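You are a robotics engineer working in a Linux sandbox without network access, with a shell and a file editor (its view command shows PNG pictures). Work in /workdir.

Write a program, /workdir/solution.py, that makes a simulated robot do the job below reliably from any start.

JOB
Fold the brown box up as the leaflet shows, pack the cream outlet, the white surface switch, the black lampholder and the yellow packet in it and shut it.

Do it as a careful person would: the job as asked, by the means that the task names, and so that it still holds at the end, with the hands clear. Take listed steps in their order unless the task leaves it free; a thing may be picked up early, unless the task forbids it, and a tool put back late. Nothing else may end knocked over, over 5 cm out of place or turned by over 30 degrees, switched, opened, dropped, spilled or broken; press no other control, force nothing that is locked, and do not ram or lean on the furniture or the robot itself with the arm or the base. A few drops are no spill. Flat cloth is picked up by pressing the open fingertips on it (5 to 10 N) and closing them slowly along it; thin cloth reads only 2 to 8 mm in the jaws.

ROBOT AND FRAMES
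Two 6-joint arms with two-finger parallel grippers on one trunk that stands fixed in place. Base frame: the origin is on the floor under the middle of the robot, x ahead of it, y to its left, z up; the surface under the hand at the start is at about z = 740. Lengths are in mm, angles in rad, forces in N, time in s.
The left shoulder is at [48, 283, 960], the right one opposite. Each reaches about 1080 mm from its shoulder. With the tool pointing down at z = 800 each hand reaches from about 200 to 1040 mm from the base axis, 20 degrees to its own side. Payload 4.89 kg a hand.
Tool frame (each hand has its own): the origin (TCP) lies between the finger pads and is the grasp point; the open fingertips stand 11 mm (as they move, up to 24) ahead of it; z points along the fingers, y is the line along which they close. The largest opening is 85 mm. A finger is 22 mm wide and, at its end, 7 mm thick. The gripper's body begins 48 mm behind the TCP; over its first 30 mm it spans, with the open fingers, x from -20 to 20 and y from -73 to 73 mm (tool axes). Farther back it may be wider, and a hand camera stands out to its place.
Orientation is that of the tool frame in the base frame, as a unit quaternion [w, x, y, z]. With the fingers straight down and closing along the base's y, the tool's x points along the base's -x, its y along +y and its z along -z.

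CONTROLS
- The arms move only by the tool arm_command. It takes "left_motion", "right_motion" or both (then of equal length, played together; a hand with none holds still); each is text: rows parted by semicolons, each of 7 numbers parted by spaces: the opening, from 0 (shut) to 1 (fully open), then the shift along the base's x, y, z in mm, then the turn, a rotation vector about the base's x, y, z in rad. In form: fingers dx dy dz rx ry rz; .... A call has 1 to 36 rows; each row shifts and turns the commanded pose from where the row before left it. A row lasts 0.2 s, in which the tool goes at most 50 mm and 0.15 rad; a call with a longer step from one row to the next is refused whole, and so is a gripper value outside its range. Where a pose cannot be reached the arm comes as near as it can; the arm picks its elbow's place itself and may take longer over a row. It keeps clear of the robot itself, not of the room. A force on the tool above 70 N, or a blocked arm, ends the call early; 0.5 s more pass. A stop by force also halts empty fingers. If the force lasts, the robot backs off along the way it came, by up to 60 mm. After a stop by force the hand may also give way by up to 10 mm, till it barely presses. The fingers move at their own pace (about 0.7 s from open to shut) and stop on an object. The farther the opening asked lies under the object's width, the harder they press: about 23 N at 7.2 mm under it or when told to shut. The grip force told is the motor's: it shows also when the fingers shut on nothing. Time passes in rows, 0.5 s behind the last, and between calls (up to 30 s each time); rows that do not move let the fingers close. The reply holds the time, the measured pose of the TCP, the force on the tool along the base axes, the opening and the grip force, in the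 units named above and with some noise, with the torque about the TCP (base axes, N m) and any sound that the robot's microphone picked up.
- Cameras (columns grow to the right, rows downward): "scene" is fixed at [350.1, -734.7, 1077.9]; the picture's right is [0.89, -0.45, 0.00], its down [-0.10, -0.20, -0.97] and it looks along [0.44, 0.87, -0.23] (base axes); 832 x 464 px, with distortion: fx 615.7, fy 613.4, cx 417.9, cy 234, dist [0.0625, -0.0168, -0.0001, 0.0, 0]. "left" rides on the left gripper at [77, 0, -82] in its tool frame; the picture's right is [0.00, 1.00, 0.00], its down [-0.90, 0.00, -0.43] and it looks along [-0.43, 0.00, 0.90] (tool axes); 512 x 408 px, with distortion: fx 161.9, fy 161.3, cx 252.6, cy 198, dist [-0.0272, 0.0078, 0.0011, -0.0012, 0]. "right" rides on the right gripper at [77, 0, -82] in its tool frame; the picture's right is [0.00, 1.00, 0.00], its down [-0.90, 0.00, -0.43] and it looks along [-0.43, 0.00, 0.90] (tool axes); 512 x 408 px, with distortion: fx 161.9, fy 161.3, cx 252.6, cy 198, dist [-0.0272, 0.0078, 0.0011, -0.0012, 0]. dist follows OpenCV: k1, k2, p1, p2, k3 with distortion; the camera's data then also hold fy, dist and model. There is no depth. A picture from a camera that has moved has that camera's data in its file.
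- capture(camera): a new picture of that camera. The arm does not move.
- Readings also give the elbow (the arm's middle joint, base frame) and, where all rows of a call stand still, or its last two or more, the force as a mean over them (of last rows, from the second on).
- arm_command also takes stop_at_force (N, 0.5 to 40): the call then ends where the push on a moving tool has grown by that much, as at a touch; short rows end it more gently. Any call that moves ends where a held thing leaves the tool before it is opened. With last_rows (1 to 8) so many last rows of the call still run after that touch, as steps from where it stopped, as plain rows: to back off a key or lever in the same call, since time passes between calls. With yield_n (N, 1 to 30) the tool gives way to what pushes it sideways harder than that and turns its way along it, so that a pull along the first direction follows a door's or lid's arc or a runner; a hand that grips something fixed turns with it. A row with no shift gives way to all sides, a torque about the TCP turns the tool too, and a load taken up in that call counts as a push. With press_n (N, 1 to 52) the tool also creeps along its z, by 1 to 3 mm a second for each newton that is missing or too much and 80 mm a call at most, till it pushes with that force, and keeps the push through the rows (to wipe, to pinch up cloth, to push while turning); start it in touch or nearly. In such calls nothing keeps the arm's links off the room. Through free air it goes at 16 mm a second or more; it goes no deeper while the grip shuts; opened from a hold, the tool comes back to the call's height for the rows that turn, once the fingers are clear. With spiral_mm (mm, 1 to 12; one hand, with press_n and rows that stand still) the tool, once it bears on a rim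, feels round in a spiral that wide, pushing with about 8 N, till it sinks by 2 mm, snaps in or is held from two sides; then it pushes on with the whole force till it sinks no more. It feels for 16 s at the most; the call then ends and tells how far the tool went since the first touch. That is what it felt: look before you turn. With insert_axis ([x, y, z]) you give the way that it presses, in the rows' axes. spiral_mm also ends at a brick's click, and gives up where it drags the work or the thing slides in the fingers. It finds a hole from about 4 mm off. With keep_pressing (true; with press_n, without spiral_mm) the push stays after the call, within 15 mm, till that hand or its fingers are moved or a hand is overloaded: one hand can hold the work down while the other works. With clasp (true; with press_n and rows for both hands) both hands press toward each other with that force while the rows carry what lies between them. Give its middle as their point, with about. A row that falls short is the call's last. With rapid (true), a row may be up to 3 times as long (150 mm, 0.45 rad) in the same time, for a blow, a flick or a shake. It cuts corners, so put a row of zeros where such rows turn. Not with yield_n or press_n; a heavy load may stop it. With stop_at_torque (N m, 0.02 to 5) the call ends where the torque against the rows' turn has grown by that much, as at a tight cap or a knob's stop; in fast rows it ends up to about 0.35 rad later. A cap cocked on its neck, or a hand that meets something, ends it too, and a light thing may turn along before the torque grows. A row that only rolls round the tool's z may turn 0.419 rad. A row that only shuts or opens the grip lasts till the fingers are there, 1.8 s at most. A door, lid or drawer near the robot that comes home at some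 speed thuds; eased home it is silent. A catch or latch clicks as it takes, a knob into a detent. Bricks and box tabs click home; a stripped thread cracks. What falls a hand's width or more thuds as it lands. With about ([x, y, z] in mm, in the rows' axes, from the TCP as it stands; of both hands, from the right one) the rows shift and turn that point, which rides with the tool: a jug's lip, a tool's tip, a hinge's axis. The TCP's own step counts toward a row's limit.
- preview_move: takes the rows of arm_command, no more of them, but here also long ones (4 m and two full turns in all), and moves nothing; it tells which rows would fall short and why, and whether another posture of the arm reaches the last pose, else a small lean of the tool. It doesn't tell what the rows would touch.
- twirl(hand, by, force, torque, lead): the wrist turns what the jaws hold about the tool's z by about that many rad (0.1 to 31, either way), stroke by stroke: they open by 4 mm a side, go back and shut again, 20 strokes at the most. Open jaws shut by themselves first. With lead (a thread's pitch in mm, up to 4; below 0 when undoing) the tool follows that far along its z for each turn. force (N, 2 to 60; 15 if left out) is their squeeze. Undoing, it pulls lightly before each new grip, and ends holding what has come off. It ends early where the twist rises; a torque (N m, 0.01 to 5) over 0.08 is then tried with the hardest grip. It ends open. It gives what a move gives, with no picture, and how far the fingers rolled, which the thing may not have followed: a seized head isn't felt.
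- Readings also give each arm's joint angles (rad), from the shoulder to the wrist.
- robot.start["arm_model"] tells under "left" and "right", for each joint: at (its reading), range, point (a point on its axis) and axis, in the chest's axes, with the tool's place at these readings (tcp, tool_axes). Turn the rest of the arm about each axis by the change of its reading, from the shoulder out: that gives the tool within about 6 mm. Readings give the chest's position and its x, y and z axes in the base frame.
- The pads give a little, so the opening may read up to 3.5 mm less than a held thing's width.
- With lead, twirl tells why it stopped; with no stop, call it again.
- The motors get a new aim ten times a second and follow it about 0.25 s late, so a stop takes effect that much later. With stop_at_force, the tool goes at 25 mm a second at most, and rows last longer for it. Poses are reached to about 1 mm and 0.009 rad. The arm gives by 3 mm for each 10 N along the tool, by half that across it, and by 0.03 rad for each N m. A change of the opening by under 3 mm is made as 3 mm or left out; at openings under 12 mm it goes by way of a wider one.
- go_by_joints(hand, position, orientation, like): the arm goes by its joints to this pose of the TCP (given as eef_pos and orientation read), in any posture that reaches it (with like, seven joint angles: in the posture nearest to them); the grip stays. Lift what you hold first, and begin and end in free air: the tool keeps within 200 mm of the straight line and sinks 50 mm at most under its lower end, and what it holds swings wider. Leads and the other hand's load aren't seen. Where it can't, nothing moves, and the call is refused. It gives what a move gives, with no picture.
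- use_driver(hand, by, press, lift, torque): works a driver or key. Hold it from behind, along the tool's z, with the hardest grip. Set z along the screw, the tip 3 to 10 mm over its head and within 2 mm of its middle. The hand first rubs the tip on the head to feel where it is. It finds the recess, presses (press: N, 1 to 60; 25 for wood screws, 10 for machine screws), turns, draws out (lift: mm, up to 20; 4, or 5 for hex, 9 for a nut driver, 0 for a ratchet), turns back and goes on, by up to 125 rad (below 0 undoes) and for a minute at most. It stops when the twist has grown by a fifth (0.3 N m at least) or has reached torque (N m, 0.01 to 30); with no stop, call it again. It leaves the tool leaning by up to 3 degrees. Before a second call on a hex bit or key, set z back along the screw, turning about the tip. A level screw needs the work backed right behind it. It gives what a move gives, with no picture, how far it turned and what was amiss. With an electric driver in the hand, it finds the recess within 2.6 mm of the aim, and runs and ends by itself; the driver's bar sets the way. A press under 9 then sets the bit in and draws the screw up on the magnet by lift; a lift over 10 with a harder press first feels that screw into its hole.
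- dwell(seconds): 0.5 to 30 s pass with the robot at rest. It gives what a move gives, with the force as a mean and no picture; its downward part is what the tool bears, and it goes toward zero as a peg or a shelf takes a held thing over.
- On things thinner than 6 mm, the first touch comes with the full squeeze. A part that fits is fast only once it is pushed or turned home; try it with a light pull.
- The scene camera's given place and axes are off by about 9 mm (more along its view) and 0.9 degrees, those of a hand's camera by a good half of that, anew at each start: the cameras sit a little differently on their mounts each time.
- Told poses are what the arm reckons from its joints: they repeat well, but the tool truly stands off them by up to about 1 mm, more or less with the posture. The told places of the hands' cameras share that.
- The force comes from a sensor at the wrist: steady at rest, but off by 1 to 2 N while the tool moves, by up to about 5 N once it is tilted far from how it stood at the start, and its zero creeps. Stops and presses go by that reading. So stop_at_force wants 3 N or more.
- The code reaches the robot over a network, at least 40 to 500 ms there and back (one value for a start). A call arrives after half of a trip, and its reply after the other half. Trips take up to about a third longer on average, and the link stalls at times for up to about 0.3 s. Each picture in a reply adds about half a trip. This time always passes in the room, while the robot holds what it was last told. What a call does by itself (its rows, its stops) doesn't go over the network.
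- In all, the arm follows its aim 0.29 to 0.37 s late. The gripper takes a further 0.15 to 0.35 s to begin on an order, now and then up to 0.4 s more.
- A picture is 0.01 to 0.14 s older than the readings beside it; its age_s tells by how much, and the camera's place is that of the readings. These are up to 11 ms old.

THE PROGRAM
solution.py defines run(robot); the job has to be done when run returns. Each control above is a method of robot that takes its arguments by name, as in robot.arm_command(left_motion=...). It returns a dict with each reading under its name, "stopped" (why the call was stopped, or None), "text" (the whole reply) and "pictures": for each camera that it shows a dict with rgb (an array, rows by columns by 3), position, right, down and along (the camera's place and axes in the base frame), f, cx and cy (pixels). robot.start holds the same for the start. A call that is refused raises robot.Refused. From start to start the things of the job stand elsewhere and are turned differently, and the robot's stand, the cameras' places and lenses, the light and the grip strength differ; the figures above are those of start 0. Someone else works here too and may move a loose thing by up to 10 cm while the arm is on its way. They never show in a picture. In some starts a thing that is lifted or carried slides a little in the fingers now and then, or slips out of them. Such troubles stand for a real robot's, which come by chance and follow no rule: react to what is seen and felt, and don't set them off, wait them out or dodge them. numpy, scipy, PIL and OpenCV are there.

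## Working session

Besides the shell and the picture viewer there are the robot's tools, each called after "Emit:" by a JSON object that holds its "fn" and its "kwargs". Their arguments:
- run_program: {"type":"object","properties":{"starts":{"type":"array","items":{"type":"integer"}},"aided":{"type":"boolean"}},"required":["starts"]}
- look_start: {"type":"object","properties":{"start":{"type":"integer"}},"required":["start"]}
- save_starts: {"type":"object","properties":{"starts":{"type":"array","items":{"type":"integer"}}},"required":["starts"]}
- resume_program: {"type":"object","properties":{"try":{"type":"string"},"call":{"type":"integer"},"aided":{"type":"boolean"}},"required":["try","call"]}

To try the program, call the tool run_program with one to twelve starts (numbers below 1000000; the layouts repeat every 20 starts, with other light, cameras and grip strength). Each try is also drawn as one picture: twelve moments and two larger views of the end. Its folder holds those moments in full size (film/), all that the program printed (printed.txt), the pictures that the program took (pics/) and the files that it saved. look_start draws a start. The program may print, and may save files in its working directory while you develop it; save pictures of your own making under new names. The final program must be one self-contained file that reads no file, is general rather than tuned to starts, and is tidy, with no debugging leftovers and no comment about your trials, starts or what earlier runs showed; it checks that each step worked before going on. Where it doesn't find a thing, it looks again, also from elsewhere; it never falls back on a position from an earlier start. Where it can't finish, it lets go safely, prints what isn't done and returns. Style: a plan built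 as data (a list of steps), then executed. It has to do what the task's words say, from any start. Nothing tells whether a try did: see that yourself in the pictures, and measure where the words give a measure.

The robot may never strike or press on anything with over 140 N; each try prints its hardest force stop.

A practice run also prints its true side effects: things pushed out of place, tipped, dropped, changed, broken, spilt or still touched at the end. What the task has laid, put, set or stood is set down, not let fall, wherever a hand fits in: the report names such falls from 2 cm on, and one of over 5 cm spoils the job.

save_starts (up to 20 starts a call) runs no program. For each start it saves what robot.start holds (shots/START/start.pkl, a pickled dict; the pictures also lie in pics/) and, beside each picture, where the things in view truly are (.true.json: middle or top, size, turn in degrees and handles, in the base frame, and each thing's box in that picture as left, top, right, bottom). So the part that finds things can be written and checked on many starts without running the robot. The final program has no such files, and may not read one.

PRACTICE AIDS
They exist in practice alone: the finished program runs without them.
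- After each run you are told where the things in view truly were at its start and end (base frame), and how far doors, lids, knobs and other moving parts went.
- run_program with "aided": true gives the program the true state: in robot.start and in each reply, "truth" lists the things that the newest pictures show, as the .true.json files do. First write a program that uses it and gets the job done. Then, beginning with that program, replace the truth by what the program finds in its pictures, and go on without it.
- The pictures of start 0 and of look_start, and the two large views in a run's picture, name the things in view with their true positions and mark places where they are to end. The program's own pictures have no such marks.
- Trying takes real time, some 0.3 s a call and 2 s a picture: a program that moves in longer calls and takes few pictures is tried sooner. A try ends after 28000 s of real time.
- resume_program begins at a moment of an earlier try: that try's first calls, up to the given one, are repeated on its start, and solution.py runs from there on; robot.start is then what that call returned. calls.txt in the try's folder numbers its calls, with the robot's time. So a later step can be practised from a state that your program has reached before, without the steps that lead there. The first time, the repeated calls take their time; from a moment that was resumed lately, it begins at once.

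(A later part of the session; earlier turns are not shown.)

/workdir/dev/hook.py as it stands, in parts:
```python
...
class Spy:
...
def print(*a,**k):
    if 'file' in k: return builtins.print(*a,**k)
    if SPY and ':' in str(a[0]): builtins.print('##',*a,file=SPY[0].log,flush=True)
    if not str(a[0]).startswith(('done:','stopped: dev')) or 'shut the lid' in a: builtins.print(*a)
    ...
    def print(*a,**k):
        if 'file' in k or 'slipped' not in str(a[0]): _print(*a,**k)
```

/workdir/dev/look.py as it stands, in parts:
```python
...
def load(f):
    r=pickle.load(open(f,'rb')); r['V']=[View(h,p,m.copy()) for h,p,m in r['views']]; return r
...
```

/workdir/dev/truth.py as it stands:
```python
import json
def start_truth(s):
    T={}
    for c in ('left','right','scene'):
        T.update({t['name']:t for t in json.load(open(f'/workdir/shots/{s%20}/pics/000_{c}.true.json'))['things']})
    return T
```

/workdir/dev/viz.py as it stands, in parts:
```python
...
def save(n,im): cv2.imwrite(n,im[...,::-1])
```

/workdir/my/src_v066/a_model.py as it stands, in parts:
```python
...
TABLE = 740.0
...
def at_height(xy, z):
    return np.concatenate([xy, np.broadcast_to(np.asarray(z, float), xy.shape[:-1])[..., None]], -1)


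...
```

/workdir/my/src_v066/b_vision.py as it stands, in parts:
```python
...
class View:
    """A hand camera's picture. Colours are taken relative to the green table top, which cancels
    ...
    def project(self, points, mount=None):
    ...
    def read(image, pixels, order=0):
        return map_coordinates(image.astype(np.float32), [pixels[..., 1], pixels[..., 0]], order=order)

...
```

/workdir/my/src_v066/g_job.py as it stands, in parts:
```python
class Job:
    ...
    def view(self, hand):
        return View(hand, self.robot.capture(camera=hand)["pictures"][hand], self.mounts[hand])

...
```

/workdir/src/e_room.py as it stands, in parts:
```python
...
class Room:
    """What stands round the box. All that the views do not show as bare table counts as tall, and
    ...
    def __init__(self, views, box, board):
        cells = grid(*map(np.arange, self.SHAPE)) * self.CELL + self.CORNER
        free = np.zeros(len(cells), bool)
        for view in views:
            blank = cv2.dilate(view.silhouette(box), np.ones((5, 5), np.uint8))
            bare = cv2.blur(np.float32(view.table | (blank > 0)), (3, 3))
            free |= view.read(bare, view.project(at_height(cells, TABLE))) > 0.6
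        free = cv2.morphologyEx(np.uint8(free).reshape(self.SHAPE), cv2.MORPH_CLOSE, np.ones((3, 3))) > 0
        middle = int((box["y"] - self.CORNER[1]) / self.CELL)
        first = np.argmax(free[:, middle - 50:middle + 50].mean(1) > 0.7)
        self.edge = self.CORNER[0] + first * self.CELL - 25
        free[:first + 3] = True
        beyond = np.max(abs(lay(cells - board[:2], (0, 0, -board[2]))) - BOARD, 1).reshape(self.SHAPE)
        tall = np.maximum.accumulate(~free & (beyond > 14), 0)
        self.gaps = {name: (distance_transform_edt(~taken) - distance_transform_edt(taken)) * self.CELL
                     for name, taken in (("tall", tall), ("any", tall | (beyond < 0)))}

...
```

Emit:
{"fn": "resume_program", "kwargs": {"try": "069_start328", "call": 120, "aided": true}}

```text
start 328: the program ran to its end; ended at 291 s after 10 calls; force stops 0; side effects: set box is still touched; wash crate is still touched; picture: runs/072_start328/film.png
truly, at the start (base frame, mm): brown box middle [671.0, 130.0, 741.0], turned -100.0 degrees; cream outlet middle [648.0, -156.0, 765.0], turned -49.0 degrees; brown box inside top [672.0, 130.0, 743.0], turned -100.0 degrees; white surface switch middle [708.0, -225.0, 763.0], turned -49.0 degrees; black lampholder middle [569.0, -225.0, 766.0], turned -49.0 degrees; yellow packet middle [629.0, -295.0, 761.0], turned -49.0 degrees; small black board middle [640.0, -223.0, 745.0], turned -49.0 degrees; brown box front wall middle [566.0, 149.0, 741.0], turned to -0.0 degrees (shut 90.0, open 0.0); brown box wall top middle [539.0, 154.0, 741.0], turned to -0.0 degrees (shut 90.0, open 0.0); brown box inner wall middle [512.0, 159.0, 741.0], turned to -0.0 degrees (shut 90.0, open 0.0); brown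 box right front ear middle [544.0, 35.0, 741.0], turned to -0.0 degrees (shut 90.0, open 0.0); brown box right side middle [650.0, 16.0, 741.0], turned to 0.0 degrees (shut 90.0, open 0.0); brown box left front ear middle [585.0, 264.0, 741.0], turned to -0.0 degrees (shut 90.0, open 0.0); brown box left side middle [691.0, 245.0, 741.0], turned to 0.0 degrees (shut 90.0, open 0.0); white face plate middle [740.0, -595.0, 757.0], turned -90.0 degrees; brown box back wall middle [775.0, 112.0, 741.0], turned to -0.0 degrees (shut 90.0, open 0.0)
truly, at the end (base frame, mm): brown box middle [674.0, 134.0, 741.0], turned -100.0 degrees; cream outlet middle [648.0, -156.0, 765.0], turned -49.0 degrees; brown box inside top [676.0, 133.0, 743.0], turned -100.0 degrees; white surface switch middle [708.0, -225.0, 763.0], turned -49.0 degrees; black lampholder middle [569.0, -225.0, 766.0], turned -49.0 degrees; yellow packet middle [629.0, -295.0, 761.0], turned -49.0 degrees; brown box right side middle [657.0, 38.0, 766.0], turned to 77.2 degrees (shut 90.0, open 0.0); brown box left back ear middle [796.0, 212.0, 765.0], turned to -0.8 degrees (shut 90.0, open 0.0); brown box right back ear middle [761.0, 20.0, 765.0], turned to 0.0 degrees (shut 90.0, open 0.0); brown box left lid wing middle [900.0, 200.0, 742.0], turned to -0.0 degrees (shut 90.0, open 0.0); brown box right front ear middle [551.0, 57.0, 765.0], turned to 0.0 degrees (shut 90.0, open 0.0); brown box back wall middle [779.0, 115.0, 742.0], turned to 0.0 degrees (shut 90.0, open 0.0); brown box front wall middle [570.0, 153.0, 742.0], turned to 0.0 degrees (shut 90.0, open 0.0); brown box wall top middle [542.0, 158.0, 742.0], turned to -0.0 degrees (shut 90.0, open 0.0); brown box left front ear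 middle [609.0, 217.0, 773.0], turned to 88.0 degrees (shut 90.0, open 0.0); brown box left side middle [692.0, 231.0, 765.0], turned to 73.5 degrees (shut 90.0, open 0.0)
truly, parts that move: brown box front wall turns from 90 (shut) to 0 (open) degrees: -0 at the start, -0 to -0 on the way, 0 at the end; brown box wall top turns from 90 (shut) to 0 (open) degrees: -0 at the start, -0 to -0 on the way, -0 at the end; brown box inner wall turns from 90 (shut) to 0 (open) degrees: -0 at the start, -0 to -0 on the way, -0 at the end; brown box right front ear turns from 90 (shut) to 0 (open) degrees: -0 at the start, -0 to -0 on the way, 0 at the end; brown box right side turns from 90 (shut) to 0 (open) degrees: 0 at the start, 0 to 130.4 on the way, 77.2 at the end; brown box left front ear turns from 90 (shut) to 0 (open) degrees: -0 at the start, -0.8 to 155.6 on the way, 88 at the end; brown box left side turns from 90 (shut) to 0 (open) degrees: 0 at the start, 0 to 134.6 on the way, 73.5 at the end; brown box back wall turns from 90 (shut) to 0 (open) degrees: -0 at the start, -0 to -0 on the way, 0 at the end
place [674.4 133.8 -10.3]
60 [833.2 249.9 823.8] [-0.6  0.  -0.8] [0.02, -0.07, 0.02]
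57 [832.9 250.5 820.8] [-1.5 -0.2  1. ] [0.1, -0.13, 0.06]
55 [833.2 249.7 820.3] [-0.7 -0.6  3.4] [0.14, -0.15, 0.05]
53 [833.2 249.8 820.2] [-2.1 -0.3  8.6] [0.24, -0.21, 0.06]
51 [833.3 249.9 820.1] [-3.7 -0.5 12.8] [0.33, -0.26, 0.04]
{'name': 'cream outlet', 'centre': [648.0, -156.0, 765.0], 'size': [56.0, 76.0, 31.0], 'yaw': -49.0}
{'name': 'white surface switch', 'centre': [708.0, -225.0, 763.0], 'size': [42.0, 62.0, 27.0], 'yaw': -49.0}
{'name': 'black lampholder', 'centre': [569.0, -225.0, 766.0], 'size': [48.0, 48.0, 33.0], 'yaw': -49.0}
{'name': 'yellow packet', 'centre': [629.0, -295.0, 761.0], 'size': [40.0, 56.0, 22.0], 'yaw': -49.0}
```

```bash
cd /workdir && cat src/b_vision.py; cat dev/roomviz.py; ls runs/069_start328/pics | head -30
```

```text
# ----------------------------------------------------------------------------------------- seeing

class View:
    """A hand camera's picture. Colours are taken relative to the green table top, which cancels
    the light and the camera's cast. mount is that camera's correction: shift, turn and zoom."""

    def __init__(self, hand, picture, mount):
        self.hand, self.picture, self.mount = hand, picture, mount
        self.eye = np.array(picture["position"], float)
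        self.axes = np.array([picture["right"], picture["down"], picture["along"]], float).T
        self.size = picture["rgb"].shape[:2]
        rgb = cv2.GaussianBlur(picture["rgb"].astype(np.float32), (0, 0), 0.7) + 4
        rgb /= self.table_colour(rgb)
        self.light = np.log(rgb[..., 1])
        self.red = np.log(rgb[..., 0]) - self.light
        self.blue = np.log(rgb[..., 2]) - self.light
        self.warm = rgb @ np.float32([0.7, 0.4, -1.1])
        self.table = (self.red < 0.05) & (abs(self.blue + 0.02) < 0.09) & (self.light > -1.0)
        self.card = (self.red > 0.19) & (self.red < 0.5) & (self.blue < -0.09) & (self.blue > -1.15 * self.red)
        self.bare = self.table | (self.blue > 0.05) & (self.light > -0.7)
        self.dark = (self.light < 0) & ~self.table & ~self.card
        self.cover = np.where(self.card, 1.0, -1.0 * (self.table | (self.light > -0.3)))

    @staticmethod
    def table_colour(rgb):
        log = np.log(rgb[::2, ::2].reshape(-1, 3))
        log = log[(log[:, 1] > np.log(55)) & (log.max(1) < np.log(250)) & (abs(log[:, 2] - log[:, 0]) < 0.4)]
        green = log[:, 1] - 0.75 * log[:, 0] - 0.25 * log[:, 2]
        return np.exp(np.median(log[green > np.percentile(green, 97) - 0.05], 0))

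    def camera(self, mount):
        mount = self.mount if mount is None else mount
        focus = np.array([self.picture["f"], self.picture["fy"]]) * (1 + mount[6] / 100)
        return self.eye + self.axes @ mount[:3], self.axes @ turn(mount[3:6]), focus

    def project(self, points, mount=None):
        eye, axes, focus = self.camera(mount)
        local = (points - eye) @ axes
        x, y = (np.clip(local[..., i] / np.maximum(local[..., 2], 5), -8, 8) for i in (0, 1))
        k1, k2, p1, p2, k3 = self.picture["dist"]
        r2 = np.minimum(x * x + y * y, 4.5)
        k = 1 + r2 * (k1 + r2 * (k2 + r2 * k3))
        bent = np.stack([x * k + 2 * p1 * x * y + p2 * (r2 + 2 * x * x),
                         y * k + 2 * p2 * x * y + p1 * (r2 + 2 * y * y)], -1)
        return bent * focus + (self.picture["cx"], self.picture["cy"])

    def back_project(self, pixels, z):
        eye, axes, focus = self.camera(None)
        matrix = np.array([[focus[0], 0, self.picture["cx"]], [0, focus[1], self.picture["cy"]], [0, 0, 1]])
        rays = cv2.undistortPoints(np.array(pixels, float).reshape(-1, 1, 2), matrix,
                                   np.array(self.picture["dist"], float))[:, 0]
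        rays = at_height(rays, 1) @ axes.T
        return eye[:2] + rays[:, :2] * (z - eye[2]) / np.minimum(rays[:, 2:], -0.05)

    @staticmethod
    def read(image, pixels, order=0):
        return map_coordinates(image.astype(np.float32), [pixels[..., 1], pixels[..., 0]], order=order)

    def silhouette(self, box):
        mask = np.zeros(self.size, np.uint8)
        frames = panel_frames(box)
        for name, panel in PANELS.items():
            corners = panel.outline
            ends = np.roll(corners, -1, 0)
            outline = np.linspace(corners, ends, 8, endpoint=False, axis=1).reshape(-1, 2)
            for z in (0, CARD / 2, CARD):
                pixels = self.project(on_panel(frames[name], outline, z))
                cv2.fillPoly(mask, [np.round(pixels * 8).astype(np.int32)], 1, shift=3)
        return mask

    def find_edges(self, box, reach):
        """Where the box's outline shows against table or floor, within reach pixels of where it is due."""
        frames, mask = panel_frames(box), self.silhouette(box)
        steps = np.arange(-reach - 4, reach + 4.1, 0.5)
        found = []
        for name, (points, normals) in EDGES.items():
            low, high, ahead, along = (self.project(on_panel(frames[name], xy, z)) for xy, z in [
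                (points, 0), (points, CARD), (points + normals, 0), (points + normals[:, ::-1] * (1, -1), 0)])
            across = (along - low)[:, ::-1] * (1, -1)
            scale = np.linalg.norm(across, axis=1) + 1e-9
            across /= scale[:, None]
            facing = np.sum((ahead - low) * across, 1)
            across *= np.sign(facing)[:, None]
            upper = np.sum((high - low) * across, 1) > 0
            due = np.where(upper[:, None], high, low)
            line = due[:, None] + across[:, None] * steps[:, None]
            good = (abs(facing) > 0.12 * scale) & (scale > 0.2)
            good &= (self.read(mask, due + 2.5 * across) + self.read(mask, due + 5 * across)) == 0
            good &= np.all((line[:, [0, -1]] > 1) & (line[:, [0, -1]] < np.array(self.size[::-1]) - 2), (1, 2))
            warm, card, bare = self.read(self.warm, line, 1), self.read(self.card, line), self.read(self.bare, line)
            for i in np.flatnonzero(good):
                fall = (warm[i, 5:-11] - warm[i, 11:-5]) * card[i, 3:-13] * bare[i, 15:-1]
                k = 8 + np.argmax(fall / (1 + 0.03 * abs(steps[8:-8])))
                if fall[k - 8] > 0.07:
                    slope = np.maximum(warm[i, k - 5:k + 4] - warm[i, k - 3:k + 6], 0) ** 2
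                    edge = due[i] + across[i] * (slope @ steps[k - 4:k + 5] / slope.sum())
                    found.append((name, [*points[i], CARD * upper[i], *edge, *across[i]]))
        return {name: np.array([row for n, row in found if n == name]) for name in {n for n, _ in found}}


def fit_box(views, box, spread, reaches=(9, 4, 2), calibrate=False):
    """Fits the entries of box named in spread (each with its expected error) to the outlines in the
    views, and with calibrate the cameras' mounts too. Returns the box, each entry's remaining error
    and the number of outline points that agree."""
    names = list(spread)
    mounts = {view.hand: view.mount for view in views} if calibrate else {}
    start = np.concatenate([[box.get(name, 0) for name in names], [0], *mounts.values()])
    prior = np.concatenate([list(spread.values()), [0.3], *[[8, 8, 12, 1, 1, 1, 0.5]] * len(mounts)])

    def unpack(x):
        return {**box, **dict(zip(names, x))}, dict(zip(mounts, x[len(names) + 1:].reshape(-1, 7)))

    def misfit(x):
        trial, trial_mounts = unpack(x)
        frames = panel_frames(trial)
        errors = [(x - start) / prior * 0.6]
        for view, seen, rows in edges:
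            points = np.vstack([on_panel(frames[name], r[:, :2], r[:, 2]) for name, r in seen.items()])
            pixels = view.project(points, trial_mounts.get(view.hand))
            off = np.sum((rows[:, 3:5] - pixels) * rows[:, 5:], 1) - x[len(names)]
            errors.append(np.sign(off) * soft * np.sqrt(np.log1p((off / soft) ** 2)))
        return np.concatenate(errors)

    x = start
    for reach in reaches:
        edges = [(view, view.find_edges(unpack(x)[0], reach)) for view in views]
        edges = [(view, seen, np.vstack(list(seen.values()))) for view, seen in edges if seen]
        soft = reach / 3
        result = least_squares(misfit, x, x_scale=prior, max_nfev=15)
        x = result.x
        for hand, mount in unpack(x)[1].items():
            mounts[hand][:] = mount
    error = np.sqrt(np.diag(np.linalg.inv(result.jac.T @ result.jac + np.diag(1e-3 / prior ** 2))))
    return unpack(x)[0], dict(zip(names, error)), int(np.sum(abs(result.fun[len(x):]) < 0.75))


def search(views, pattern, colour, start, shift, swing):
    """The place, within shift and swing of start, where colour(view) is high at the pattern's first
    points and low at its second. Returns the match (2 is perfect) and the place."""
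    best = np.array(start, float)
    for step, blur in ((20, 4), (7, 2), (3, 1)):
        shifts, swings = (np.arange(-np.ceil(r / s), np.ceil(r / s) + 1) * s
                          for r, s in ((shift, step), (swing, step / 2.5)))
        places = best + grid(shifts, shifts, swings)
        score = np.zeros(len(places))
        for view in views:
            image = cv2.GaussianBlur(colour(view).astype(np.float32), (0, 0), blur)
            for points, sign in zip(pattern, (1, -1)):
                points = points[::step // 7 + 1]
                pixels = view.project(at_height(lay(points[:, :2], places[:, None]), points[:, 2]))
                score += sign * view.read(image, pixels).mean(1)
        best, shift, swing = places[np.argmax(score)], step, step / 2.5
    return score.max() / len(views), best


def search_box(views, box, starts, shift, swing):
    pattern = box_points(box)
    found = [search(views, pattern, lambda view: view.cover, start, shift, swing) for start in starts]
    x, y, heading = max(found, key=lambda match: match[0])[1]
    return {**box, "x": x, "y": y, "heading": wrap(heading)}


def best_angles(views, box, names):
    """The box with the named hinges set so that its silhouette holds most card and least else.
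    Between shapes that look alike, the one nearest to the given box wins."""
    def merit(shape):
        cover = sum(view.cover[view.silhouette(shape) > 0].sum() for view in views)
        return cover - 2 * sum(abs(shape[name] - box[name]) for name in names)

    choices = [[box[name], *range(0, 101, 10 * len(names))] for name in names]
    return max(({**box, **dict(zip(names, angles))} for angles in grid(*choices)), key=merit)


def conflict(views, box):
    """The share of the box's silhouette that shows bare table."""
    masks = [cv2.erode(view.silhouette(box), np.ones((3, 3), np.uint8)) > 0 for view in views]
    table, card = (sum(getattr(view, name)[mask].sum() for view, mask in zip(views, masks))
                   for name in ("table", "card"))
    return (table + 1) / (table + card + 1)


def find_board(views):
    """The place of the dark board that the things lie on."""
    points = grid(np.arange(-110, 111, 10), np.arange(-125, 126, 10))
    beyond = np.max(abs(points) - BOARD, 1)
    pattern = [at_height(points[(beyond > low) & (beyond < high)], TABLE + BOARD_TOP)
               for low, high in ((-20, -2), (2, 20))]
    return search(views, pattern, lambda view: 1.0 * view.dark - view.table - view.card,
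                  (600, -130, 0), 260, 90)
import sys,pickle,glob,json
exec(''.join(open(f).read() for f in sorted(glob.glob('/workdir/src/*.py'))))
d=pickle.load(open(sys.argv[1],'rb')); room=Room.__new__(Room); room.__dict__.update(d['room']); step=PLAN[int(sys.argv[2])]; place=place_of(d['box'])
im=np.full((*Room.SHAPE,3),255,np.uint8); im[room.gaps['any']<0]=(200,200,200); im[room.gaps['tall']<0]=(120,120,120)
im=cv2.resize(im,None,fx=3,fy=3,interpolation=cv2.INTER_NEAREST)
P=lambda p:tuple(np.int32(((np.array(p[:2])-Room.CORNER)/4+.5)*3)[::-1].tolist())
for p in lay(rim_points(d['box'])[:,:2],place): cv2.circle(im,P(p),1,(0,100,200),-1)
for pose in step.work:
    for s in (1,-1): cv2.circle(im,P(lay((pose[:3]+tool_axes(pose)@(0,s*30,-90))[:2],place)),int(42*.75),(0,0,255))
cv2.imwrite('my/s.png',im[::-1,::-1][100:700,100:900])
000_left.json
000_left.png
000_right.json
000_right.png
000_scene.json
000_scene.png
003_left.json
003_left.png
004_right.json
004_right.png
007_left.json
007_left.png
008_right.json
008_right.png
012_left.json
012_left.png
014_left.json
014_left.png
017_left.json
017_left.png
019_left.json
019_left.png
023_right.json
023_right.png
026_right.json
026_right.png
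029_right.json
029_right.png
031_right.json
031_right.png
```

```bash
cd /workdir && cat runs/069_start328/pics/003_left.json; cat > dev/surv.py <<'EOF'
import sys,pickle,glob,json,os
from PIL import Image
exec(''.join(open(f).read() for f in sorted(glob.glob('/workdir/src/*.py'))))
def survey_views(d):
    st=pickle.load(open(d+'/state0.pkl','rb')); V=[]
    for f in sorted(glob.glob(d+'/pics/*.png'))[3:15]:
        j=json.load(open(f[:-4]+'.json')); h='left' if 'left' in f else 'right'
        p=dict(j); p['rgb']=np.array(Image.open(f).convert('RGB')); V.append(View(h,p,st['mounts'][h]))
    return V,st
if __name__=='__main__':
    V,st=survey_views(glob.glob('runs/'+sys.argv[1]+'*')[0])
    ims=[]
    for i in (0,2,4,5,6,7):
        v=V[i]; a=v.picture['rgb'].copy(); b=a.copy(); b[v.table]=(b[v.table]*.5+(128,0,128)).astype(np.uint8); ims.append(b)
    Image.fromarray(np.vstack([np.hstack(ims[:3]),np.hstack(ims[3:])])).save('my/s.png')
EOF
python dev/surv.py 069_start328
```

```text
{"position": [643.0, 230.0, 1166.9], "right": [-0.0019, 1.0, 0.0005], "down": [0.9023, 0.0015, 0.431], "along": [0.431, 0.0013, -0.9023], "f": 161.9, "cx": 252.6, "cy": 198.0, "fy": 161.3, "dist": [-0.0272, 0.0078, 0.0011, -0.0012, 0], "model": "radial", "age_s": 0.025}
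```

View /workdir/my/s.png

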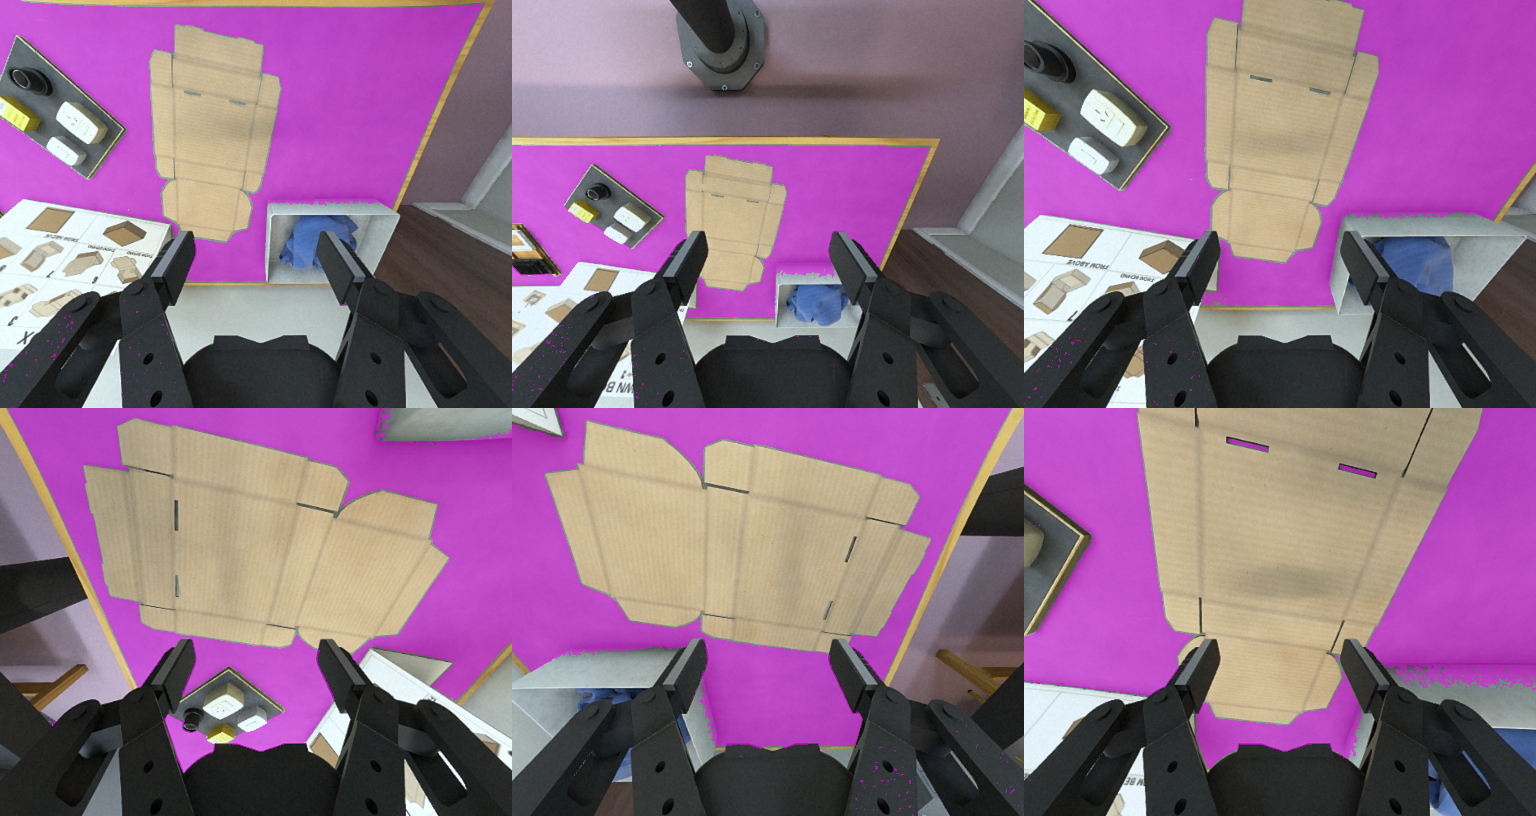

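```bash
cd /workdir && cat dev/t5.py; ls -d runs/*/state0.pkl | wc -l; ls -d runs/*/state0.pkl | tr '\n' ' '; ls shots | tr '\n' ' '
```

```text
import sys,time,pickle,json,glob,os; sys.path.insert(0,'dev'); from truth import *
exec(''.join(open(f).read() for f in sorted(glob.glob('src/*.py'))))
np.set_printoptions(precision=0,suppress=True,linewidth=200)
def synth(s):
    T=start_truth(s); r=Room.__new__(Room); cells=grid(*map(np.arange,r.SHAPE))*r.CELL+r.CORNER
    fp=T.get('white face plate'); 
    xe,yl=(fp['centre'][0]-320,fp['centre'][1]+1255) if fp else XY[s]
    T.setdefault('card box leaflet',dict(centre=[xe+483,yl-930],yaw=-96))
    N=['cream outlet','white surface switch','black lampholder','yellow packet']
    T.setdefault('small black board',dict(centre=np.mean([T[n]['centre'] for n in N],0),yaw=T[N[0]]['yaw']))
    def rect(t,sz): return np.max(abs(lay(cells-t['centre'][:2],(0,0,-t['yaw'])))-sz,1)
    tall=(rect(T['card box leaflet'],np.array([210,96.5]))<2)|((cells[:,0]>xe+420)&(cells[:,1]>yl-385))|(cells[:,0]>xe+770)|((cells[:,1]>yl-20)&(cells[:,0]>xe+30))
    tall=np.maximum.accumulate(tall.reshape(r.SHAPE),0); bd=rect(T['small black board'],BOARD).reshape(r.SHAPE)<0
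    r.gaps={n:(distance_transform_edt(~t)-distance_transform_edt(t))*4 for n,t in (('tall',tall),('any',tall|bd))}; r.edge=xe+5
    t=T['brown box']; return r,dict(x=t['centre'][0],y=t['centre'][1],heading=wrap(t['yaw']+90)),(xe,yl)
XY={1:(270,610),2:(420,710),3:(470,810),4:(270,660),5:(370,760),6:(320,760),7:(270,760),8:(420,660),9:(420,660),10:(470,760),12:(370,610),13:(420,810),14:(270,660),15:(470,660),17:(370,760),18:(370,710),19:(420,710)}
if __name__=='__main__':
  ST={}
  for s in map(int,sys.argv[1:]) if sys.argv[1:] else range(20):
    r,box,xy=synth(s); out=f'{s} {xy} {place_of(box)}:'; t=time.time()
    for i,step in enumerate(PLAN):
        m=r.step_margin(step,box,place_of(box))
        if m<=0:
            g,served=r.station(PLAN[i:],box); legs=0; worst=99
            while effort(place_of(box),g)>1 and legs<12:
                p=r.next_place(box,g); worst=min(worst,r.card_margin(box,np.linspace(place_of(box),p,8)[1:]).min()); box.update(zip(PLACE,p)); legs+=1
            out+=f' |{i}:{g} n{len(served)} legs{legs}({worst:.0f})'; m=r.step_margin(step,box,place_of(box))
        ST[s,i]=place_of(box).tolist(); out+=f' {m:.0f}'; box=folded(box,step)
    print(out,'%.0fs'%(time.time()-t))
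  json.dump([[*k,v] for k,v in ST.items()],open('my/stations.json','w'))
30
runs/039_start0/state0.pkl runs/041_start0/state0.pkl runs/041_start16/state0.pkl runs/041_start2/state0.pkl runs/041_start9/state0.pkl runs/043_start0/state0.pkl runs/043_start11/state0.pkl runs/043_start16/state0.pkl runs/043_start9/state0.pkl runs/046_start16/state0.pkl runs/061_start100/state0.pkl runs/061_start101/state0.pkl runs/061_start106/state0.pkl runs/061_start111/state0.pkl runs/067_start303/state0.pkl runs/067_start304/state0.pkl runs/067_start307/state0.pkl runs/067_start309/state0.pkl runs/067_start312/state0.pkl runs/067_start314/state0.pkl runs/067_start315/state0.pkl runs/067_start319/state0.pkl runs/069_start322/state0.pkl runs/069_start325/state0.pkl runs/069_start328/state0.pkl runs/069_start330/state0.pkl runs/069_start333/state0.pkl runs/069_start336/state0.pkl runs/069_start337/state0.pkl runs/069_start338/state0.pkl 0 1 10 11 12 13 14 15 16 17 18 19 2 3 4 5 6 7 8 9 
```

```bash
cd /workdir && cat > dev/surv2.py <<'EOF'
import sys; sys.path.insert(0,'dev')
from surv import *
from truth import start_truth
XY={1:(270,610),2:(420,710),3:(470,810),4:(270,660),5:(370,760),6:(320,760),7:(270,760),8:(420,660),9:(420,660),10:(470,760),12:(370,610),13:(420,810),14:(270,660),15:(470,660),17:(370,760),18:(370,710),19:(420,710)}
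def xy(s):
    fp=start_truth(s).get('white face plate'); return (fp['centre'][0]-320,fp['centre'][1]+1255) if fp else XY[s]
def runs():
    for f in sorted(glob.glob('runs/*/state0.pkl')):
        d=os.path.dirname(f)
        if d[5:8] in ('039','043') and 'start11' not in d or d[5:8]=='046': continue
        yield d,int(d.split('start')[1])
def corner(room,xe,yl):
    t=room.gaps['tall']<0; I=lambda x:int((x-100)/4); J=lambda y:int((y+500)/4)
    fx=[100+4*(I(xe+330)+np.argmax(t[I(xe+330):,J(y)]))-xe for y in (yl-370,yl-340,yl-280)]
    fy=[-500+4*(J(yl-470)+np.argmax(t[I(x),J(yl-470):]))-yl for x in (xe+500,xe+560,xe+620)]
    lane=100+4*(I(xe+330)+np.argmax(t[I(xe+330):,J(yl-540)]))-xe
    return np.int32(fx),np.int32(fy),int(lane)
if __name__=='__main__':
    ims=[]
    for d,s in runs():
        V,st=survey_views(d); xe,yl=xy(s%20); r=Room(V,st['box'],st['board'])
        print(d[5:],xe,yl,r.edge-xe,*corner(r,xe,yl))
        im=np.full((*Room.SHAPE,3),255,np.uint8); im[r.gaps['any']<0]=200; im[r.gaps['tall']<0]=120
        cv2.rectangle(im,(int((yl-385+500)/4),int((xe+423-100)/4)),(int((yl-40+500)/4),int((xe+680-100)/4)),(255,0,0))
        im=im[::-1,::-1].copy(); cv2.putText(im,str(s),(5,270),0,.5,(0,0,255)); ims.append(im[:,20:320])
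    ims+=[ims[0]*0]*(-len(ims)%6)
    Image.fromarray(np.vstack([np.hstack(ims[i:i+6]) for i in range(0,len(ims),6)])).save('my/s.png')
EOF
python dev/surv2.py
```

```text
041_start0 470.0 760.0 -395.0 [330 330 330] [-472 -472 -472] 330
041_start16 270.0 810.0 -195.0 [330 330 330] [-470 -470 -470] 330
041_start2 420 710 -345 [328 328 328] [-470 -470 -470] 328
041_start9 420 660 -345 [328 328 328] [-472 -472 -472] 328
043_start11 420.0 760.0 -345.0 [328 328 328] [-472 -472 -472] 328
061_start100 470.0 760.0 5.0 [458 442 430] [-384 -384 -384] 330
061_start101 270.0 610.0 5.0 [434 430 430] [-382 -382 -382] 782
061_start106 320.0 760.0 7.0 [436 432 432] [-384 -384 -384] 780
061_start111 420.0 760.0 7.0 [436 428 428] [-380 -380 -380] 780
067_start303 470 810 5 [434 434 434] [-430 -430 -430] 330
067_start304 270.0 660.0 5.0 [434 430 426] [-380 -384 -384] 782
067_start307 320.0 760.0 7.0 [436 432 436] [-384 -384 -384] 788
067_start309 420 660 7 [432 432 428] [-380 -384 -384] 784
067_start312 370 610 5 [446 442 438] [-378 -378 -378] 778
067_start314 270.0 660.0 5.0 [554 430 430] [-364 -376 -380] 782
067_start315 470 660 5 [434 434 430] [-372 -372 -372] 330
067_start319 420.0 710.0 3.0 [440 436 432] [-378 -378 -378] 784
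069_start322 420 710 3 [432 432 428] [-386 -386 -386] 784
069_start325 370 760 5 [438 430 430] [-380 -380 -380] 786
069_start328 420 660 3 [484 492 492] [-380 -380 -380] 792
069_start330 470 760 5 [434 434 430] [-380 -380 -380] 330
069_start333 420 810 7 [432 428 432] [-378 -382 -382] 784
069_start336 270.0 810.0 5.0 [430 430 430] [-386 -386 -386] 786
069_start337 370 760 5 [434 434 434] [-384 -384 -384] 786
069_start338 370 710 5 [438 434 430] [-382 -382 -382] 786
```

View /workdir/my/s.png

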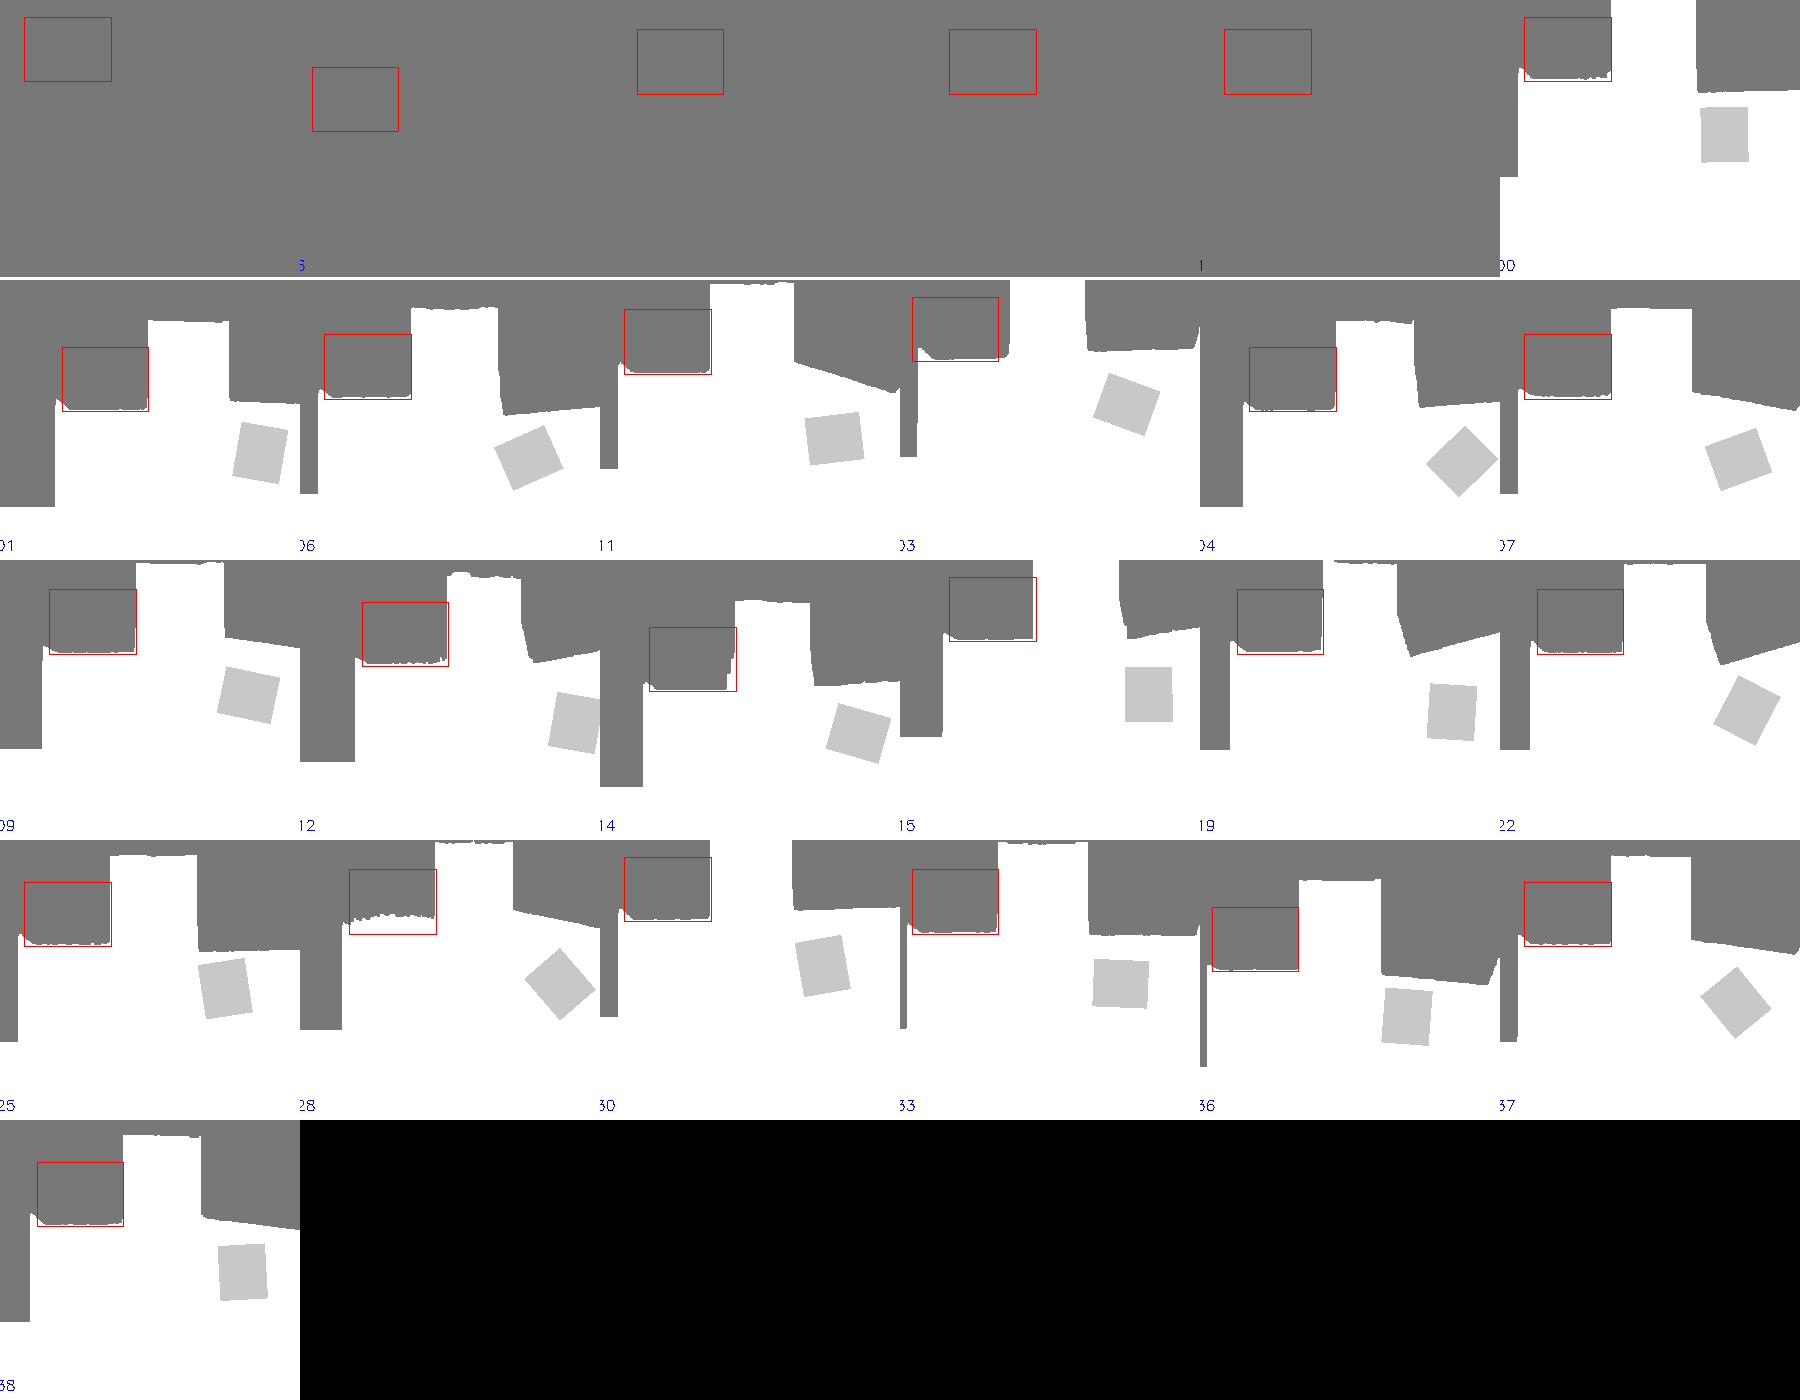

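```bash
cd /workdir && sed -i "s/if d\[5:8\] in ('039','043').*/if d[5:8]<'050': continue/" dev/surv2.py && sed -i 's/3:(470,810)/3:(470,760)/' dev/surv2.py dev/t5.py && cat > dev/surv3.py <<'EOF'
import sys; sys.path.insert(0,'dev')
from surv2 import *
np.set_printoptions(precision=2,suppress=True,linewidth=200)
for d,s in runs():
    if s not in (100,312,314,328,322): continue
    V,st=survey_views(d); xe,yl=xy(s%20); print(s)
    P=[(xe+425-d,0) for d in (60,30,15,6)]+[(xe+425,z) for z in (6,15,30,45,70)]
    for i in (0,2,4,7):
        v=V[i]; px=v.project(np.array([[(x,y,TABLE+z) for y in np.arange(yl-370,yl-300,5)] for x,z in P]))
        print(' ',i,'red',np.median(v.read(v.red,px),1),'light',np.median(v.read(v.light,px),1), 'sd %.3f'%np.std(v.red[v.table]))
EOF
python dev/surv3.py
```

```text
100
  0 red [ 0.   -0.   -0.   -0.    0.05  0.07  0.08  0.09  0.11] light [ 0.   -0.11 -0.25 -0.35 -0.28 -0.16 -0.05  0.07  0.11] sd 0.014
  2 red [ 0.   -0.02 -0.02 -0.01  0.05  0.07  0.08  0.08  0.09] light [-0.03 -0.12 -0.24 -0.28 -0.31 -0.18  0.01  0.13  0.22] sd 0.014
  4 red [0.01 0.01 0.02 0.03 0.07 0.09 0.1  0.11 0.13] light [ 0.05 -0.13 -0.25 -0.41 -0.41 -0.24 -0.06  0.04  0.04] sd 0.014
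  7 red [0.02 0.02 0.03 0.05 0.11 0.11 0.11 0.12 0.15] light [-0.15 -0.35 -0.47 -0.65 -0.71 -0.42 -0.24 -0.15 -1.29] sd 0.015
312
  0 red [0.01 0.02 0.03 0.03 0.05 0.06 0.07 0.08 0.09] light [ 0.06 -0.   -0.09 -0.21 -0.07 -0.    0.1   0.2   0.27] sd 0.018
  2 red [-0.    0.    0.01  0.02  0.05  0.07  0.06  0.07  0.08] light [-0.01 -0.12 -0.24 -0.27 -0.37 -0.26 -0.02  0.12  0.17] sd 0.014
  4 red [0.02 0.03 0.05 0.09 0.13 0.12 0.12 0.12 0.12] light [-0.05 -0.2  -0.32 -0.39 -0.42 -0.38 -0.28 -0.25 -0.3 ] sd 0.017
  7 red [0.04 0.05 0.14 0.13 0.13 0.15 0.15 0.11 0.1 ] light [-0.08 -0.82 -1.34 -1.26 -1.3  -1.28 -1.34 -1.31 -1.53] sd 0.022
314
  0 red [ 0.   -0.    0.01  0.01  0.06  0.08  0.09  0.1   0.11] light [ 0.05 -0.01 -0.11 -0.21  0.04  0.16  0.19  0.25  0.34] sd 0.017
  2 red [ 0.   -0.01 -0.    0.01  0.08  0.09  0.09  0.09  0.1 ] light [-0.02 -0.13 -0.25 -0.34 -0.23 -0.16  0.02  0.17  0.26] sd 0.016
  4 red [0.01 0.02 0.02 0.04 0.09 0.12 0.12 0.12 0.14] light [-0.07 -0.23 -0.34 -0.43 -0.36 -0.23 -0.01  0.05  0.07] sd 0.018
  7 red [0.04 0.02 0.04 0.07 0.14 0.15 0.15 0.11 0.1 ] light [-0.17 -0.28 -0.39 -0.89 -1.34 -1.37 -1.5  -1.28 -1.29] sd 0.022
322
  0 red [-0.   -0.    0.01  0.01  0.07  0.09  0.1   0.1   0.11] light [ 0.02 -0.1  -0.2  -0.28 -0.16 -0.05  0.12  0.22  0.32] sd 0.012
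  2 red [ 0.   -0.   -0.01  0.02  0.08  0.1   0.1   0.1   0.11] light [-0.01 -0.1  -0.23 -0.31 -0.28 -0.14  0.06  0.2   0.28] sd 0.013
  4 red [0.01 0.01 0.03 0.04 0.1  0.12 0.12 0.12 0.15] light [-0.07 -0.25 -0.4  -0.58 -0.47 -0.35 -0.13 -0.09 -0.14] sd 0.014
  7 red [0.04 0.03 0.04 0.09 0.17 0.17 0.17 0.18 0.12] light [-0.29 -0.4  -0.5  -0.71 -1.24 -1.23 -1.29 -1.34 -1.35] sd 0.015
328
  0 red [0.02 0.01 0.01 0.02 0.02 0.03 0.05 0.06 0.07] light [ 0.08 -0.04 -0.12 -0.21 -0.25 -0.16 -0.01  0.17  0.26] sd 0.021
  2 red [-0.01 -0.01 -0.01 -0.01  0.01  0.02  0.03  0.04  0.06] light [ 0.   -0.08 -0.18 -0.3  -0.39 -0.27 -0.1   0.05  0.17] sd 0.016
  4 red [0.01 0.   0.02 0.01 0.04 0.05 0.06 0.06 0.09] light [ 0.07 -0.03 -0.15 -0.3  -0.33 -0.2  -0.04  0.05  0.12] sd 0.021
  7 red [ 0.02 -0.    0.01  0.02  0.04  0.05  0.05  0.06  0.09] light [-0.04 -0.17 -0.29 -0.41 -0.62 -0.39 -0.19 -0.13 -1.28] sd 0.022
```

```bash
cd /workdir && python - <<'EOF'
import re
s=open('src/e_room.py').read()
s=s.replace("""            free |= view.read(bare, view.project(at_height(cells, TABLE))) > 0.6
""","""            slant = np.linalg.norm(cells - view.eye[:2], axis=1) / (view.eye[2] - TABLE)
            free |= np.all([view.read(bare, view.project(at_height(cells, TABLE + z))) > 0.6
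                            for z in (0, np.minimum(50 * slant, 70))], 0)
""")
open('src/e_room.py','w').write(s)
EOF
python dev/surv2.py
```

```text
061_start100 470.0 760.0 9.0 [410 406 406] [-400 -404 -404] 694
061_start101 270.0 610.0 9.0 [426 426 426] [-390 -390 -390] 678
061_start106 320.0 760.0 7.0 [420 420 420] [-396 -400 -400] 732
061_start111 420.0 760.0 7.0 [412 408 412] [-392 -396 -400] 704
067_start303 470 760 5 [410 406 406] [-396 -404 -404] 694
067_start304 270.0 660.0 13.0 [426 426 422] [-392 -392 -392] 738
067_start307 320.0 760.0 7.0 [424 420 424] [-396 -396 -396] 728
067_start309 420 660 7 [416 416 412] [-392 -392 -392] 708
067_start312 370 610 5 [426 422 418] [-394 -394 -394] 706
067_start314 270.0 660.0 9.0 [422 426 422] [-392 -392 -392] 734
067_start315 470 660 5 [410 410 410] [-388 -388 -392] 690
067_start319 420.0 710.0 7.0 [416 416 412] [-394 -394 -398] 708
069_start322 420 710 7 [416 416 412] [-398 -398 -398] 708
069_start325 370 760 5 [422 418 418] [-396 -400 -400] 726
069_start328 420 660 7 [432 432 432] [-392 -392 -392] 708
069_start330 470 760 5 [410 410 406] [-400 -400 -400] 694
069_start333 420 810 7 [412 408 408] [-406 -410 -410] 708
069_start336 270.0 810.0 13.0 [426 426 422] [-398 -398 -402] 746
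069_start337 370 760 5 [418 418 414] [-396 -400 -400] 722
069_start338 370 710 5 [422 422 418] [-394 -394 -394] 722
```

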